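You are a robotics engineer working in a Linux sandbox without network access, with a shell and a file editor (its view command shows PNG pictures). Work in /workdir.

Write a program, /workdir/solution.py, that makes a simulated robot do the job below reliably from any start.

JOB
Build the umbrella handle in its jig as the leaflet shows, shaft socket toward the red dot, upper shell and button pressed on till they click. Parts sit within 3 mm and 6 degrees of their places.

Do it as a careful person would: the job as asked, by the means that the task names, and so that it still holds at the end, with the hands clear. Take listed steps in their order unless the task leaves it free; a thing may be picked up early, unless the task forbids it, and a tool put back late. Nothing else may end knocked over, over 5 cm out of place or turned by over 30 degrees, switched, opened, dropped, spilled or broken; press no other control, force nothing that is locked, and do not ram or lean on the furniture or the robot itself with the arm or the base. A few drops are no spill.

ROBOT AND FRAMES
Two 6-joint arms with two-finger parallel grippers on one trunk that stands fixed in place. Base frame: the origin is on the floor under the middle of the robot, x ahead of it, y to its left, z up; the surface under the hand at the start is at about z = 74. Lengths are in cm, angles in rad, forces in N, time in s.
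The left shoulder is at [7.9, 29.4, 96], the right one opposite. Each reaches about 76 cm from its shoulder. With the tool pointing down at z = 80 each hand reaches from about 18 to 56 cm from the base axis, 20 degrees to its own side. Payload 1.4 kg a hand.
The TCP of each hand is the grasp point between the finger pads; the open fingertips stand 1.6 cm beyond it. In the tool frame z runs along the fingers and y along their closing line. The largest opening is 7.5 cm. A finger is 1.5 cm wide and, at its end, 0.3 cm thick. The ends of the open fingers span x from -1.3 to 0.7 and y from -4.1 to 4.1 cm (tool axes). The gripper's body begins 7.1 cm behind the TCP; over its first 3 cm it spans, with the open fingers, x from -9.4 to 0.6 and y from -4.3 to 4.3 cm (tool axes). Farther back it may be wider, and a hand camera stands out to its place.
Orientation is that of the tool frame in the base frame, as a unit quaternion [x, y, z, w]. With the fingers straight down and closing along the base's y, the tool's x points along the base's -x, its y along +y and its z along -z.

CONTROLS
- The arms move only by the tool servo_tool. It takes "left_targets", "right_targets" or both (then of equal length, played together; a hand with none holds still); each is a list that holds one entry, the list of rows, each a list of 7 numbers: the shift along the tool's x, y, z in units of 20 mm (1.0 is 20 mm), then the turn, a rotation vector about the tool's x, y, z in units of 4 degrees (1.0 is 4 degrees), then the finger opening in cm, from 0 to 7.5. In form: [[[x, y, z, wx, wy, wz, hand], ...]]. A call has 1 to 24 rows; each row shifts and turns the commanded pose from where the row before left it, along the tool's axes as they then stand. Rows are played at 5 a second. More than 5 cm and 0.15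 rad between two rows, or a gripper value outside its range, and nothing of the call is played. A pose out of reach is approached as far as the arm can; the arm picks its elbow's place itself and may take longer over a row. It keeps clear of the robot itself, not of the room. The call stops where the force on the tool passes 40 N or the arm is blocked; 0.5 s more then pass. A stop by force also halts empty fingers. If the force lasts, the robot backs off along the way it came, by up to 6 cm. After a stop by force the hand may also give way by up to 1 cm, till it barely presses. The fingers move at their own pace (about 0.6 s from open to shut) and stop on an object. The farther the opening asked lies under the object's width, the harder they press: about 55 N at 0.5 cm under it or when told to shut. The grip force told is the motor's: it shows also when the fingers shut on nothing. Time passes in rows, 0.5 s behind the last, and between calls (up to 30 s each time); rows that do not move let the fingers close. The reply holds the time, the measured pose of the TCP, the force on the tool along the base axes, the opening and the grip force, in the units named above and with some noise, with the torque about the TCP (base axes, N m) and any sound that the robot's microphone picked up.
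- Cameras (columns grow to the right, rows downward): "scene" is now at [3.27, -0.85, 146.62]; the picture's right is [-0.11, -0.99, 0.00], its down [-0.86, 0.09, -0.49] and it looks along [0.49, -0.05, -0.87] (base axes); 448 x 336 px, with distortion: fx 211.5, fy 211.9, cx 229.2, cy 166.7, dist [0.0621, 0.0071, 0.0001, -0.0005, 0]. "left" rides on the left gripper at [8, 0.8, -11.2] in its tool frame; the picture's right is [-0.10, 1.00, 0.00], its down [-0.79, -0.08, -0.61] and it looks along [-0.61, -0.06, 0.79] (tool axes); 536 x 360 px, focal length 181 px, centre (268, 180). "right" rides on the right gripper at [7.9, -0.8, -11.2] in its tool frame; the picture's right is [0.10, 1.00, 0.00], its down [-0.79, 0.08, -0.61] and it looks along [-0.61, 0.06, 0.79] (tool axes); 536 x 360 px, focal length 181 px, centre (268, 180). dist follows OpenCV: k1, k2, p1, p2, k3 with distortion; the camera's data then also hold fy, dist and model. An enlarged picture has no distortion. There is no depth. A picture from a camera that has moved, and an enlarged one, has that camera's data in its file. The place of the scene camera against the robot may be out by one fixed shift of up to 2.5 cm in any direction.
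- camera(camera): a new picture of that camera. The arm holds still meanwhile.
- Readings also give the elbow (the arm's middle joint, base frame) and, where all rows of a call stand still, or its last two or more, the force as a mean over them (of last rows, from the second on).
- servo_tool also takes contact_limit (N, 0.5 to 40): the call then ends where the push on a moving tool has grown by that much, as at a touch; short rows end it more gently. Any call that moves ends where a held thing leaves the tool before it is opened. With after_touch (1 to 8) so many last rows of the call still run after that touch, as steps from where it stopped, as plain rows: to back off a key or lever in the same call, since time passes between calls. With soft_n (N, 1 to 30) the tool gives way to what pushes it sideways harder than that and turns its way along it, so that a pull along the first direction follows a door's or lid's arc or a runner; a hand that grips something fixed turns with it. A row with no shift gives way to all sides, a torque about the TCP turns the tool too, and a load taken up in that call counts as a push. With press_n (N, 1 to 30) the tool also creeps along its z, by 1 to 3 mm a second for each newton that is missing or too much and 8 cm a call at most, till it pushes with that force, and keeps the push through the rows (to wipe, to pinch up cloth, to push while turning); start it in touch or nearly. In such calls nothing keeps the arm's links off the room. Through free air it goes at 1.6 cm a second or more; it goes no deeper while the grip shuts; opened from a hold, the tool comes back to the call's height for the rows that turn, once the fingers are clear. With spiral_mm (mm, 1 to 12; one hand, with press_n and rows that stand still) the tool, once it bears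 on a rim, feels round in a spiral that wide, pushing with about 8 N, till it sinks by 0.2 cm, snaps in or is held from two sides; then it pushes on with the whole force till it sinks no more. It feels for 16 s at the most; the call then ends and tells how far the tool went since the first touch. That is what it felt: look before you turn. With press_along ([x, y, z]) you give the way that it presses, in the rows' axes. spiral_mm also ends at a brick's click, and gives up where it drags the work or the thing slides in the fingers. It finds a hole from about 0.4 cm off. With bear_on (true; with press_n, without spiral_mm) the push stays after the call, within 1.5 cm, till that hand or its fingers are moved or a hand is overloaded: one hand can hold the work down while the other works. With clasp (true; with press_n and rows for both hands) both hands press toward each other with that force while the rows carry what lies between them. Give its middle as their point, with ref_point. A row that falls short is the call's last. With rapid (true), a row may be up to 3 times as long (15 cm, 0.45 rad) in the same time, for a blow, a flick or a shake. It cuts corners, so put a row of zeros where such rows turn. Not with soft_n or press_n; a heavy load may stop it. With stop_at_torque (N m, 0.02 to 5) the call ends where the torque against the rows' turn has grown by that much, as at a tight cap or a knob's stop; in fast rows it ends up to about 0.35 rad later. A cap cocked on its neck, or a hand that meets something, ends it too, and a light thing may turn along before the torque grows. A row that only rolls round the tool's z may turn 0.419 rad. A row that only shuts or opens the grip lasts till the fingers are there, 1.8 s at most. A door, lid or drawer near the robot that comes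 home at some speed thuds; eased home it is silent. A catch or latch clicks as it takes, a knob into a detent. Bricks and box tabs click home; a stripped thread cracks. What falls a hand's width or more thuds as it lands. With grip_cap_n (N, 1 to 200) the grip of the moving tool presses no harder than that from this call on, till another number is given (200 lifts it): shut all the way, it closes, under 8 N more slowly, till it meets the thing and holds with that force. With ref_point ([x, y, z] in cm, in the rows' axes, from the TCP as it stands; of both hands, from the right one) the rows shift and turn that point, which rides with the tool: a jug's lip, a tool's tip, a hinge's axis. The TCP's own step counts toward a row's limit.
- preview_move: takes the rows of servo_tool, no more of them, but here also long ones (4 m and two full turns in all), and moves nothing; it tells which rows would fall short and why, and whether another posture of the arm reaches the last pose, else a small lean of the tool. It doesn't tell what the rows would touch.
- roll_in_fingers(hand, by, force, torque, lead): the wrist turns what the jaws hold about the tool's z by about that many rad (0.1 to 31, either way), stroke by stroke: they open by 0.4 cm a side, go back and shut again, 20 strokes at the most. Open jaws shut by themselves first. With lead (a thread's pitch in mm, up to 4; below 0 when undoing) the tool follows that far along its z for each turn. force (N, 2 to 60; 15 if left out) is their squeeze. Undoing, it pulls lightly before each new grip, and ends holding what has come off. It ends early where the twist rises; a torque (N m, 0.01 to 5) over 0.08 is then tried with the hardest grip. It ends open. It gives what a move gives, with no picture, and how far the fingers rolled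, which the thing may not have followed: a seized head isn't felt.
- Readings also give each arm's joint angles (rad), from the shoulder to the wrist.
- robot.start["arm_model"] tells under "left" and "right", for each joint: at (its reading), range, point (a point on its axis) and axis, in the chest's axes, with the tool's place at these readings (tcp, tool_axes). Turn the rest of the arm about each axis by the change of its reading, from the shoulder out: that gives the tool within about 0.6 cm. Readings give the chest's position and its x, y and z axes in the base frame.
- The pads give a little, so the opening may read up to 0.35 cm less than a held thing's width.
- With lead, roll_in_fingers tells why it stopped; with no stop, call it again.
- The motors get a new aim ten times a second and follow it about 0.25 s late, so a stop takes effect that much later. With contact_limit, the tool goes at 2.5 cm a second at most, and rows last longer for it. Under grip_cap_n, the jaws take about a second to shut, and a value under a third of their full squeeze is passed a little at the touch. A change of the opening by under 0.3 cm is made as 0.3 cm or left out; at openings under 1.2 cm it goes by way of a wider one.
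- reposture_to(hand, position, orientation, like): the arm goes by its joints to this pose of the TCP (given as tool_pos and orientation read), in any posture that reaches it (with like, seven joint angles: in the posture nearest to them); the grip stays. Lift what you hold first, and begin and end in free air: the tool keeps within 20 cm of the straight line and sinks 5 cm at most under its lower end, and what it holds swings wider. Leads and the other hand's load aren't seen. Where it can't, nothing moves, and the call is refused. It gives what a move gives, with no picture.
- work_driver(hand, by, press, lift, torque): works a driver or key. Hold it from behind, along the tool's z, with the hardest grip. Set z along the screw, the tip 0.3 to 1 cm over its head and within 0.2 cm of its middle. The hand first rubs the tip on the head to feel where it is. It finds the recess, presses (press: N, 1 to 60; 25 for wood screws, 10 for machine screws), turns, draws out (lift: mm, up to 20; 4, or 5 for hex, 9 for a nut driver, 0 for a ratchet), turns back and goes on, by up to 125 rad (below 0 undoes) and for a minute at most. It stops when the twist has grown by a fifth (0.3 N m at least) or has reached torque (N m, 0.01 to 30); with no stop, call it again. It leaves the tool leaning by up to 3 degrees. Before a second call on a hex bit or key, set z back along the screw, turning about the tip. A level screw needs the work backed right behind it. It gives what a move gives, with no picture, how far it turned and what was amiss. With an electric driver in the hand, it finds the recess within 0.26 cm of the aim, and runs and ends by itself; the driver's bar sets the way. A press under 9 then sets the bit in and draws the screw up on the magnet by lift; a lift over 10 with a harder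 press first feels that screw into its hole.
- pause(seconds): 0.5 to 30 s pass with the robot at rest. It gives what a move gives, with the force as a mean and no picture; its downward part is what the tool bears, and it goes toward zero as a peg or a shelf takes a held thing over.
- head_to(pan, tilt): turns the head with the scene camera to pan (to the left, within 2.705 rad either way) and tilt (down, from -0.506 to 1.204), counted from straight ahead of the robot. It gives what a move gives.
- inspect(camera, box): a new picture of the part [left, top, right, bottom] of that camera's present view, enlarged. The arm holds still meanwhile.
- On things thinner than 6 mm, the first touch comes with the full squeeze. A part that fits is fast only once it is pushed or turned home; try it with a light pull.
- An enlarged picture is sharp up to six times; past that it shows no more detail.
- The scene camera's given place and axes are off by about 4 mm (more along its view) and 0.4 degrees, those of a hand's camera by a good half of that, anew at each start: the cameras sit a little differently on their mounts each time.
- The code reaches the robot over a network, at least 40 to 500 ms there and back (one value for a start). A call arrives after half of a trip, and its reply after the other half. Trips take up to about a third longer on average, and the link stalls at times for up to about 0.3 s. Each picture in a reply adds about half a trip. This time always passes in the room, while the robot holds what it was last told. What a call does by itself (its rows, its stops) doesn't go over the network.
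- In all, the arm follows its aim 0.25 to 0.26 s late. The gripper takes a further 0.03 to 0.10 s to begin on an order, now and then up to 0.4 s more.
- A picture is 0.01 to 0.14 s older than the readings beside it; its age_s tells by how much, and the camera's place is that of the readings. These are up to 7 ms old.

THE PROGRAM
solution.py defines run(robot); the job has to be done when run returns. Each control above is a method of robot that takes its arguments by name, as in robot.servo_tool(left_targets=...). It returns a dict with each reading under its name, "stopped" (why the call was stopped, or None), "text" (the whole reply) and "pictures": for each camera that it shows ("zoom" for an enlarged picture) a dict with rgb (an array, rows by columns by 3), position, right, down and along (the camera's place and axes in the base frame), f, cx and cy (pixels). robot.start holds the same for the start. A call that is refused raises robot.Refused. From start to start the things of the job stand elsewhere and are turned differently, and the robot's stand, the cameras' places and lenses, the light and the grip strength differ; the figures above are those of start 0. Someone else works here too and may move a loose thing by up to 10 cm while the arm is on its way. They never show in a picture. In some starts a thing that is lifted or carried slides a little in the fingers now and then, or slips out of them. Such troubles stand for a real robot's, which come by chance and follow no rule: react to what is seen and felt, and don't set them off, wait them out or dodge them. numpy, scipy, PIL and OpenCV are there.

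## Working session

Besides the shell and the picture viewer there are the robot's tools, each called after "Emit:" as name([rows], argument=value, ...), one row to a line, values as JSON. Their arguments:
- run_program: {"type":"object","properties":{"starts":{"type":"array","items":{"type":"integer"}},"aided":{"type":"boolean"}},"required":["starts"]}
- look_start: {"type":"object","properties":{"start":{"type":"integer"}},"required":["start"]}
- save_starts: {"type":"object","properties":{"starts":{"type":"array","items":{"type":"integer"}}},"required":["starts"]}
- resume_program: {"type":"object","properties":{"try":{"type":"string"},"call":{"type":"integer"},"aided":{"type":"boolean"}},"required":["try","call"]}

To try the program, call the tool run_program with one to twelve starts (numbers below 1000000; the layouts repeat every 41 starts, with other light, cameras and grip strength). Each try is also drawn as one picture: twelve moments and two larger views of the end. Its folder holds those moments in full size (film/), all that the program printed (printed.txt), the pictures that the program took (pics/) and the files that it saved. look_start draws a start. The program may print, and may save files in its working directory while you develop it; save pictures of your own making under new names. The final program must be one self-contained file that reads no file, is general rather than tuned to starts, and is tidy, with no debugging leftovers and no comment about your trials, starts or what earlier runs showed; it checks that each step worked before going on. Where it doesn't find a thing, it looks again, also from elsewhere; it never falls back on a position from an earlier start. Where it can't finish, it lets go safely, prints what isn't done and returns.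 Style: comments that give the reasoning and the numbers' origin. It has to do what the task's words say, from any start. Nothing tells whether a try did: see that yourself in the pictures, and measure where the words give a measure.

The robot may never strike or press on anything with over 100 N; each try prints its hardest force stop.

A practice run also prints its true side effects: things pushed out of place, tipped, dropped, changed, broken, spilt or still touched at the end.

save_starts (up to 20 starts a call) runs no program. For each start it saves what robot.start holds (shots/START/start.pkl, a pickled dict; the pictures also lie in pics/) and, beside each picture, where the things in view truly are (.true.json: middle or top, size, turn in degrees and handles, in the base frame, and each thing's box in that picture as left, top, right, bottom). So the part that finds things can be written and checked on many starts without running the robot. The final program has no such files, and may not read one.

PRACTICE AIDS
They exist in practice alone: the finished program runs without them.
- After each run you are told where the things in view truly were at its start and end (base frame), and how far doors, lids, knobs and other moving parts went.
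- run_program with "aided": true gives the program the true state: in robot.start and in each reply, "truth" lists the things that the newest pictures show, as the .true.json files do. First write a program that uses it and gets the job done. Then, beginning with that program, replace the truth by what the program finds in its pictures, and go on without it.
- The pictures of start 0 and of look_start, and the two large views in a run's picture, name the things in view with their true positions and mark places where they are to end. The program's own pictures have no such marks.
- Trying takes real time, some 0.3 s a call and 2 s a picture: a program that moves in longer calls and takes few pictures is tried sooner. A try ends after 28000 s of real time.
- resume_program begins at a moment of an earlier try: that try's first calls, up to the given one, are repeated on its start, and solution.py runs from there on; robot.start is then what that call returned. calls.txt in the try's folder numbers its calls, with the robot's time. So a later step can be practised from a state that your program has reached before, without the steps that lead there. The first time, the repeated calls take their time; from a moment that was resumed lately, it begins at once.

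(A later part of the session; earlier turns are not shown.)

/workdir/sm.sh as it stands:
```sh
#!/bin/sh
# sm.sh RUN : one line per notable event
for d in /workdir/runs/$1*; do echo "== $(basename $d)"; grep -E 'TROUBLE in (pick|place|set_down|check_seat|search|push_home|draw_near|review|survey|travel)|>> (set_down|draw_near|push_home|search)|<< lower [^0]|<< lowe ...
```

Emit:
run_program(starts=[247,248,251,261,264,265,267,268,269,270])

```text
start 247: the program ran to its end; ended at 1000 s after 635 calls; force stops 0; side effects: none; picture: runs/049_start247/film.png
truly, at the start (base frame, cm): blue lower shell middle [39.1, -4.7, 75.2], turned 174.0 degrees; cream shaft socket middle [38.0, 8.9, 75.0], turned 22.0 degrees; white catch middle [44.3, -17.9, 74.5], turned 17.0 degrees; yellow lock block middle [52.4, -12.6, 74.8], turned -56.0 degrees; black strap eye middle [31.4, 6.6, 74.5], turned 139.0 degrees; blue upper shell middle [54.1, -21.6, 75.0], turned 130.0 degrees; red button middle [66.2, -19.0, 74.6], turned 34.0 degrees; leaflet middle [66.4, 12.4, 87.3], turned -43.0 degrees; blue parts box middle [66.5, -33.9, 76.0], turned -41.0 degrees; yellow parts box middle [73.5, -26.9, 76.0], turned -48.0 degrees
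truly, at the end (base frame, cm): blue lower shell middle [51.2, 3.9, 76.2], turned -45.0 degrees; cream shaft socket middle [53.8, 1.2, 76.4], turned -44.0 degrees; white catch middle [51.4, 3.7, 76.8], turned -46.0 degrees; yellow lock block middle [49.5, 5.6, 76.2], turned -45.0 degrees; black strap eye middle [47.7, 7.4, 75.9], turned -45.0 degrees; blue upper shell middle [51.2, 3.9, 77.4], turned -45.0 degrees; red button middle [51.0, 4.1, 78.6], turned 38.0 degrees
truly, parts that move: light switch rocker turns from -7 (shut) to 7 (open) degrees: 7 at the start, 7 to 7 on the way, 7 at the end; small brown carton left bottom flap turns from 90 (shut) to 0 (open) degrees: 0 at the start, 0 to 0 on the way, 0 at the end; small brown carton front bottom flap turns from 90 (shut) to 0 (open) degrees: 0 at the start, 0 to 0 on the way, 0 at the end; small brown carton left wall turns from 90 (shut) to 0 (open) degrees: 2 at the start, 2 to 2 on the way, 2 at the end; small brown carton left top flap turns from 90 (shut) to 0 (open) degrees: 0 at the start, 0 to 0 on the way, 0 at the end
The handle is built.
calls 635 clock 1000 real 1487 cpu 90

start 248: the program ran to its end; ended at 1099 s after 585 calls; force stops 0; side effects: none; picture: runs/049_start248/film.png
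truly, at the start (base frame, cm): blue lower shell middle [33.1, 6.6, 75.2], turned 48.0 degrees; cream shaft socket middle [42.5, -4.3, 75.0], turned -16.0 degrees; white catch middle [42.3, 3.4, 74.5], turned 40.0 degrees; yellow lock block middle [50.2, -10.7, 74.8], turned -32.0 degrees; black strap eye middle [40.4, 13.1, 74.5], turned 140.0 degrees; blue upper shell middle [58.4, -23.3, 75.0], turned 138.0 degrees; red button middle [54.2, -8.1, 74.6], turned 32.0 degrees; leaflet middle [71.8, 15.7, 87.3], turned -46.0 degrees
truly, at the end (base frame, cm): blue lower shell middle [51.3, 3.9, 76.2], turned -45.0 degrees; cream shaft socket middle [53.9, 1.3, 76.4], turned -45.0 degrees; white catch middle [51.4, 3.8, 76.8], turned -45.0 degrees; yellow lock block middle [49.5, 5.7, 76.2], turned -45.0 degrees; black strap eye middle [47.7, 7.4, 75.9], turned -45.0 degrees; blue upper shell middle [51.3, 3.9, 77.4], turned -45.0 degrees; red button middle [51.1, 4.1, 78.6], turned 71.0 degrees
truly, parts that move: light switch rocker turns from -7 (shut) to 7 (open) degrees: 7 at the start, 7 to 7 on the way, 7 at the end; small brown carton left bottom flap turns from 90 (shut) to 0 (open) degrees: 0 at the start, 0 to 0 on the way, 0 at the end; small brown carton front bottom flap turns from 90 (shut) to 0 (open) degrees: 0 at the start, 0 to 0 on the way, 0 at the end; small brown carton left wall turns from 90 (shut) to 0 (open) degrees: 2 at the start, 2 to 2 on the way, 2 at the end; small brown carton left top flap turns from 90 (shut) to 0 (open) degrees: 0 at the start, 0 to 0 on the way, 0 at the end
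The handle is built.
calls 585 clock 1099 real 1541 cpu 79

start 251: the program ran to its end; ended at 1008 s after 583 calls; force stops 0; side effects: none; picture: runs/049_start251/film.png
truly, at the start (base frame, cm): blue lower shell middle [27.2, 8.5, 75.2], turned 47.0 degrees; cream shaft socket middle [42.8, 22.5, 75.0], turned 38.0 degrees; white catch middle [37.3, -6.2, 74.5], turned -54.0 degrees; yellow lock block middle [64.5, 0.9, 74.8], turned 29.0 degrees; black strap eye middle [38.2, 2.3, 74.5], turned -40.0 degrees; blue upper shell middle [51.4, -7.7, 75.0], turned 103.0 degrees; red button middle [29.0, 18.2, 74.6], turned 170.0 degrees; blue parts box middle [62.9, -30.4, 76.0], turned -41.0 degrees; leaflet middle [67.7, 20.1, 87.3], turned -44.0 degrees; yellow parts box middle [70.0, -23.3, 76.0], turned -48.0 degrees
truly, at the end (base frame, cm): blue lower shell middle [47.7, 7.5, 76.2], turned -45.0 degrees; cream shaft socket middle [50.3, 4.9, 76.4], turned -45.0 degrees; white catch middle [47.8, 7.4, 76.8], turned -43.0 degrees; yellow lock block middle [45.9, 9.2, 76.2], turned 135.0 degrees; black strap eye middle [44.1, 11.1, 75.9], turned -46.0 degrees; blue upper shell middle [47.7, 7.5, 77.4], turned -45.0 degrees; red button middle [47.5, 7.7, 78.6], turned -151.0 degrees; light switch rocker middle [52.0, 52.0, 124.3], turned to 7.0 degrees (shut -7.0, open 7.0)
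truly, parts that move: light switch rocker turns from -7 (shut) to 7 (open) degrees: 7 at the start, 7 to 7 on the way, 7 at the end; small brown carton left bottom flap turns from 90 (shut) to 0 (open) degrees: 0 at the start, 0 to 0 on the way, 0 at the end; small brown carton front bottom flap turns from 90 (shut) to 0 (open) degrees: 0 at the start, 0 to 0 on the way, 0 at the end; small brown carton left wall turns from 90 (shut) to 0 (open) degrees: 2 at the start, 2 to 2 on the way, 2 at the end; small brown carton left top flap turns from 90 (shut) to 0 (open) degrees: 0 at the start, 0 to 0 on the way, 0 at the end; small brown carton front top flap turns from 90 (shut) to 0 (open) degrees: 0 at the start, 0 to 0 on the way, 0 at the end; small brown carton back bottom flap turns from 90 (shut) to 0 (open) degrees: 0 at the start, 0 to 0 on the way, 0 at the end
shaft socket: the shaft socket is not where it was
The handle is built.
calls 583 clock 1008 real 1442 cpu 95

start 261: the program ran to its end; ended at 954 s after 549 calls; force stops 0; side effects: none; picture: runs/049_start261/film.png
truly, at the start (base frame, cm): blue lower shell middle [27.4, 6.8, 75.2], turned 152.0 degrees; cream shaft socket middle [49.5, 17.7, 75.0], turned 75.0 degrees; white catch middle [40.2, -15.5, 74.5], turned -60.0 degrees; yellow lock block middle [32.2, 20.8, 74.8], turned -43.0 degrees; black strap eye middle [39.7, -3.2, 74.5], turned -165.0 degrees; blue upper shell middle [49.9, -4.9, 75.0], turned -37.0 degrees; red button middle [30.3, 15.5, 74.6], turned -137.0 degrees; leaflet middle [61.7, 25.6, 87.3], turned -47.0 degrees; blue parts box middle [59.4, -26.9, 76.0], turned -41.0 degrees; yellow parts box middle [66.5, -19.8, 76.0], turned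 -48.0 degrees; light switch rocker middle [48.5, 55.5, 124.3], turned to 7.0 degrees (shut -7.0, open 7.0)
truly, at the end (base frame, cm): blue lower shell middle [44.2, 11.0, 76.2], turned -45.0 degrees; cream shaft socket middle [46.8, 8.3, 76.4], turned -46.0 degrees; white catch middle [44.3, 10.9, 76.8], turned -45.0 degrees; yellow lock block middle [42.4, 12.8, 76.2], turned -45.0 degrees; black strap eye middle [40.7, 14.5, 75.9], turned -45.0 degrees; blue upper shell middle [44.2, 11.0, 77.4], turned -45.0 degrees; red button middle [44.0, 11.2, 78.6], turned -103.0 degrees; light switch rocker middle [48.5, 55.5, 124.3], turned to 7.0 degrees (shut -7.0, open 7.0)
truly, parts that move: light switch rocker turns from -7 (shut) to 7 (open) degrees: 7 at the start, 7 to 7 on the way, 7 at the end; small brown carton left bottom flap turns from 90 (shut) to 0 (open) degrees: 0 at the start, 0 to 0 on the way, 0 at the end; small brown carton left wall turns from 90 (shut) to 0 (open) degrees: 2 at the start, 2 to 2 on the way, 2 at the end; small brown carton front bottom flap turns from 90 (shut) to 0 (open) degrees: 0 at the start, 0 to 0 on the way, 0 at the end; small brown carton left top flap turns from 90 (shut) to 0 (open) degrees: 0 at the start, 0 to 0 on the way, 0 at the end
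shaft socket: the fingers are held up over the shaft socket
The handle is built.
calls 549 clock 954 real 1445 cpu 86

start 264: the program ran to its end; ended at 1085 s after 628 calls; force stops 0; side effects: none; picture: runs/049_start264/film.png
truly, at the start (base frame, cm): blue lower shell middle [41.7, 18.9, 75.2], turned 23.0 degrees; cream shaft socket middle [38.9, 7.5, 75.0], turned 62.0 degrees; white catch middle [72.8, -9.0, 74.5], turned 39.0 degrees; yellow lock block middle [24.8, 0.1, 74.8], turned 159.0 degrees; black strap eye middle [37.5, -0.9, 74.5], turned -42.0 degrees; blue upper shell middle [56.0, -11.0, 75.0], turned -115.0 degrees; red button middle [51.0, 15.0, 74.6], turned 40.0 degrees; leaflet middle [69.7, 15.0, 87.3], turned -44.0 degrees
truly, at the end (base frame, cm): blue lower shell middle [51.2, 3.9, 76.2], turned -45.0 degrees; cream shaft socket middle [53.9, 1.2, 76.4], turned -45.0 degrees; yellow lock block middle [49.5, 5.6, 76.2], turned -45.0 degrees; black strap eye middle [47.7, 7.5, 75.9], turned -45.0 degrees; blue upper shell middle [51.2, 3.9, 77.4], turned -45.0 degrees; red button middle [51.0, 4.1, 78.6], turned 20.0 degrees
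truly, parts that move: small brown carton left bottom flap turns from 90 (shut) to 0 (open) degrees: 0 at the start, 0 to 0 on the way, 0 at the end; small brown carton front bottom flap turns from 90 (shut) to 0 (open) degrees: 0 at the start, 0 to 0 on the way, 0 at the end; small brown carton left wall turns from 90 (shut) to 0 (open) degrees: 2 at the start, 2 to 2 on the way, 2 at the end; small brown carton left top flap turns from 90 (shut) to 0 (open) degrees: 0 at the start, 0 to 0 on the way, 0 at the end
The handle is built.
calls 628 clock 1085 real 1570 cpu 91

start 265: the program ran to its end; ended at 1032 s after 541 calls; force stops 0; side effects: none; picture: runs/049_start265/film.png
truly, at the start (base frame, cm): blue lower shell middle [51.9, 20.9, 75.2], turned 0.0 degrees; cream shaft socket middle [41.3, 23.0, 75.0], turned -30.0 degrees; steel spring middle [36.2, -8.8, 74.4], turned -20.0 degrees; white catch middle [49.6, -8.0, 74.5], turned 104.0 degrees; yellow lock block middle [34.9, 14.5, 74.8], turned 50.0 degrees; black strap eye middle [43.5, -5.9, 74.5], turned 40.0 degrees; blue upper shell middle [54.7, -16.0, 75.0], turned 74.0 degrees; red button middle [47.1, 13.5, 74.6], turned -89.0 degrees; small brown carton left bottom flap middle [39.0, -51.5, 74.9], turned to 0.0 degrees (shut 90.0, open 0.0); blue parts box middle [38.0, -31.0, 76.0], turned -86.0 degrees; small brown carton front bottom flap middle [38.6, -55.0, 74.2], turned to 0.0 degrees (shut 90.0, open 0.0); small brown carton left wall middle [48.0, -51.5, 74.9], turned to 2.0 degrees (shut 90.0, open 0.0); yellow parts box middle [48.0, -31.0, 76.0], turned -93.0 degrees; small brown carton middle [48.0, -55.0, 74.2], turned -90.0 degrees; small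 brown carton back bottom flap middle [38.6, -72.0, 75.2], turned to 0.0 degrees (shut 90.0, open 0.0); small brown carton left top flap middle [57.0, -51.5, 74.9], turned to 0.0 degrees (shut 90.0, open 0.0)
truly, at the end (base frame, cm): blue lower shell middle [54.0, 6.5, 76.2], turned -90.0 degrees; cream shaft socket middle [54.1, 2.8, 76.4], turned -90.0 degrees; white catch middle [54.0, 6.2, 76.8], turned -90.0 degrees; yellow lock block middle [54.1, 9.0, 76.2], turned 90.0 degrees; black strap eye middle [54.1, 11.5, 75.9], turned -90.0 degrees; blue upper shell middle [54.0, 6.5, 77.4], turned -91.0 degrees; red button middle [54.1, 6.8, 78.6], turned -55.0 degrees; small brown carton left bottom flap middle [39.0, -51.5, 74.9], turned to 0.0 degrees (shut 90.0, open 0.0); small brown carton front bottom flap middle [38.6, -55.0, 74.2], turned to 0.0 degrees (shut 90.0, open 0.0); blue parts box middle [38.0, -31.0, 76.0], turned -86.0 degrees; small brown carton back bottom flap middle [38.6, -72.0, 75.2], turned to 0.0 degrees (shut 90.0, open 0.0); small brown carton left wall middle [48.0, -51.5, 74.9], turned to 2.0 degrees (shut 90.0, open 0.0); small brown carton middle [48.0, -55.0, 74.2], turned -90.0 degrees
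truly, parts that move: small brown carton left bottom flap turns from 90 (shut) to 0 (open) degrees: 0 at the start, 0 to 0 on the way, 0 at the end; small brown carton front bottom flap turns from 90 (shut) to 0 (open) degrees: 0 at the start, 0 to 0 on the way, 0 at the end; small brown carton left wall turns from 90 (shut) to 0 (open) degrees: 2 at the start, 2 to 2 on the way, 2 at the end; small brown carton back bottom flap turns from 90 (shut) to 0 (open) degrees: 0 at the start, 0 to 0 on the way, 0 at the end; small brown carton left top flap turns from 90 (shut) to 0 (open) degrees: 0 at the start, 0 to 0 on the way, 0 at the end; small brown carton front top flap turns from 90 (shut) to 0 (open) degrees: 0 at the start, 0 to 0 on the way, 0 at the end
The handle is built.
calls 541 clock 1032 real 1575 cpu 80

start 267: the program ran to its end; ended at 974 s after 586 calls; force stops 0; side effects: none; picture: runs/049_start267/film.png
truly, at the start (base frame, cm): blue lower shell middle [54.8, -2.4, 75.2], turned -18.0 degrees; cream shaft socket middle [37.7, -3.4, 75.0], turned -130.0 degrees; steel spring middle [28.6, 15.2, 74.4], turned -59.0 degrees; white catch middle [59.7, 2.7, 74.5], turned 48.0 degrees; yellow lock block middle [30.1, 23.3, 74.8], turned -32.0 degrees; black strap eye middle [55.2, 9.5, 74.5], turned -131.0 degrees; blue upper shell middle [37.7, 4.4, 75.0], turned -138.0 degrees; red button middle [24.9, 12.4, 74.6], turned -48.0 degrees; leaflet middle [63.5, 21.7, 87.3], turned -41.0 degrees
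truly, at the end (base frame, cm): blue lower shell middle [44.2, 11.0, 76.2], turned -45.0 degrees; cream shaft socket middle [46.8, 8.4, 76.4], turned -45.0 degrees; steel spring middle [44.0, 11.2, 75.8], turned -9.0 degrees; yellow lock block middle [42.4, 12.7, 76.2], turned -45.0 degrees; black strap eye middle [40.6, 14.5, 75.9], turned -45.0 degrees; blue upper shell middle [44.2, 11.0, 77.4], turned -45.0 degrees; red button middle [44.0, 11.2, 78.6], turned -50.0 degrees
truly, parts that move: small brown carton left bottom flap turns from 90 (shut) to 0 (open) degrees: 0 at the start, 0 to 0 on the way, 0 at the end; small brown carton left wall turns from 90 (shut) to 0 (open) degrees: 2 at the start, 2 to 2 on the way, 2 at the end; small brown carton left top flap turns from 90 (shut) to 0 (open) degrees: 0 at the start, 0 to 0 on the way, 0 at the end
upper shell: the left arm was stopped: stopped in row 5 (left hand): the held thing left the tool; the commanded pose is now the measured one
upper shell: the upper shell lies the other way round
button: the button is not where it was
The handle is built.
calls 586 clock 974 real 1420 cpu 111

start 268: the program ran to its end; ended at 965 s after 640 calls; force stops 0; side effects: none; picture: runs/049_start268/film.png
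truly, at the start (base frame, cm): blue lower shell middle [59.9, 13.0, 75.2], turned 119.0 degrees; cream shaft socket middle [35.7, 23.3, 75.0], turned 76.0 degrees; white catch middle [24.7, 12.5, 74.5], turned 5.0 degrees; yellow lock block middle [26.0, 7.4, 74.8], turned -143.0 degrees; black strap eye middle [33.7, 11.8, 74.5], turned 132.0 degrees; blue upper shell middle [60.9, -5.7, 75.0], turned -98.0 degrees; red button middle [36.3, 0.7, 74.6], turned -159.0 degrees; leaflet middle [65.6, 29.3, 87.3], turned -45.0 degrees
truly, at the end (base frame, cm): blue lower shell middle [47.7, 14.4, 76.2], turned -45.0 degrees; cream shaft socket middle [50.3, 11.8, 76.4], turned -45.0 degrees; white catch middle [47.8, 14.3, 76.8], turned -45.0 degrees; yellow lock block middle [46.0, 16.1, 76.2], turned -45.0 degrees; black strap eye middle [44.2, 18.0, 75.9], turned -46.0 degrees; blue upper shell middle [47.7, 14.4, 77.4], turned -45.0 degrees; red button middle [47.5, 14.7, 78.6], turned -111.0 degrees
truly, parts that move: small brown carton left bottom flap turns from 90 (shut) to 0 (open) degrees: 0 at the start, 0 to 0 on the way, 0 at the end; small brown carton front bottom flap turns from 90 (shut) to 0 (open) degrees: 0 at the start, 0 to 0 on the way, 0 at the end; small brown carton left wall turns from 90 (shut) to 0 (open) degrees: 2 at the start, 2 to 2 on the way, 2 at the end; small brown carton left top flap turns from 90 (shut) to 0 (open) degrees: 0 at the start, 0 to 0 on the way, 0 at the end
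catch: the catch sits too badly in the fingers
The handle is built.
calls 640 clock 965 real 1524 cpu 97

start 269: the program ran to its end; ended at 979 s after 610 calls; force stops 0; side effects: none; picture: runs/049_start269/film.png
truly, at the start (base frame, cm): blue lower shell middle [40.0, 24.5, 75.2], turned -118.0 degrees; cream shaft socket middle [35.8, 12.5, 75.0], turned -48.0 degrees; steel spring middle [44.0, -11.4, 74.4], turned -109.0 degrees; white catch middle [41.1, 3.5, 74.5], turned 99.0 degrees; yellow lock block middle [60.7, -2.3, 74.8], turned 108.0 degrees; black strap eye middle [46.2, 1.7, 74.5], turned -57.0 degrees; blue upper shell middle [49.1, -4.4, 75.0], turned -144.0 degrees; red button middle [52.2, 20.4, 74.6], turned 121.0 degrees; leaflet middle [66.6, 25.3, 87.3], turned -45.0 degrees
truly, at the end (base frame, cm): blue lower shell middle [51.2, 11.0, 76.2], turned -45.0 degrees; cream shaft socket middle [53.9, 8.3, 76.4], turned -44.0 degrees; steel spring middle [50.9, 11.1, 75.8], turned -22.0 degrees; white catch middle [51.3, 10.8, 76.8], turned -46.0 degrees; black strap eye middle [47.8, 14.5, 75.9], turned -45.0 degrees; blue upper shell middle [51.2, 11.0, 77.4], turned -45.0 degrees; red button middle [51.0, 11.2, 78.6], turned 112.0 degrees
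truly, parts that move: light switch rocker turns from -7 (shut) to 7 (open) degrees: 7 at the start, 7 to 7 on the way, 7 at the end; small brown carton left bottom flap turns from 90 (shut) to 0 (open) degrees: 0 at the start, 0 to 0 on the way, 0 at the end; small brown carton front bottom flap turns from 90 (shut) to 0 (open) degrees: 0 at the start, 0 to 0 on the way, 0 at the end; small brown carton left wall turns from 90 (shut) to 0 (open) degrees: 2 at the start, 2 to 2 on the way, 2 at the end; small brown carton left top flap turns from 90 (shut) to 0 (open) degrees: 0 at the start, 0 to 0 on the way, 0 at the end
The handle is built.
calls 610 clock 978 real 1548 cpu 90

start 270: the program ran to its end; ended at 1026 s after 646 calls; force stops 0; side effects: none; picture: runs/049_start270/film.png
truly, at the start (base frame, cm): blue lower shell middle [44.1, -12.1, 75.2], turned -127.0 degrees; cream shaft socket middle [42.9, 8.1, 75.0], turned -153.0 degrees; white catch middle [57.6, -30.0, 74.5], turned -117.0 degrees; yellow lock block middle [37.0, -4.4, 74.8], turned -49.0 degrees; black strap eye middle [39.7, -0.2, 74.5], turned -139.0 degrees; blue upper shell middle [49.0, -19.9, 75.0], turned -152.0 degrees; red button middle [63.5, -26.2, 74.6], turned 65.0 degrees
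truly, at the end (base frame, cm): blue lower shell middle [51.2, -3.2, 76.2], turned -45.0 degrees; cream shaft socket middle [53.9, -5.9, 76.4], turned -44.0 degrees; white catch middle [51.4, -3.4, 76.8], turned -48.0 degrees; yellow lock block middle [49.5, -1.5, 76.2], turned -45.0 degrees; black strap eye middle [47.8, 0.3, 75.9], turned -44.0 degrees; blue upper shell middle [51.2, -3.2, 77.4], turned -45.0 degrees; red button middle [51.0, -3.0, 78.6], turned 74.0 degrees
truly, parts that move: small brown carton left bottom flap turns from 90 (shut) to 0 (open) degrees: 0 at the start, 0 to 0 on the way, 0 at the end; small brown carton front bottom flap turns from 90 (shut) to 0 (open) degrees: 0 at the start, 0 to 0 on the way, 0 at the end; small brown carton left wall turns from 90 (shut) to 0 (open) degrees: 2 at the start, 2 to 2 on the way, 2 at the end; small brown carton left top flap turns from 90 (shut) to 0 (open) degrees: 0 at the start, 0 to 0 on the way, 0 at the end; small brown carton front top flap turns from 90 (shut) to 0 (open) degrees: 0 at the start, 0 to 0 on the way, 0 at the end
The handle is built.
calls 646 clock 1026 real 1578 cpu 92
```

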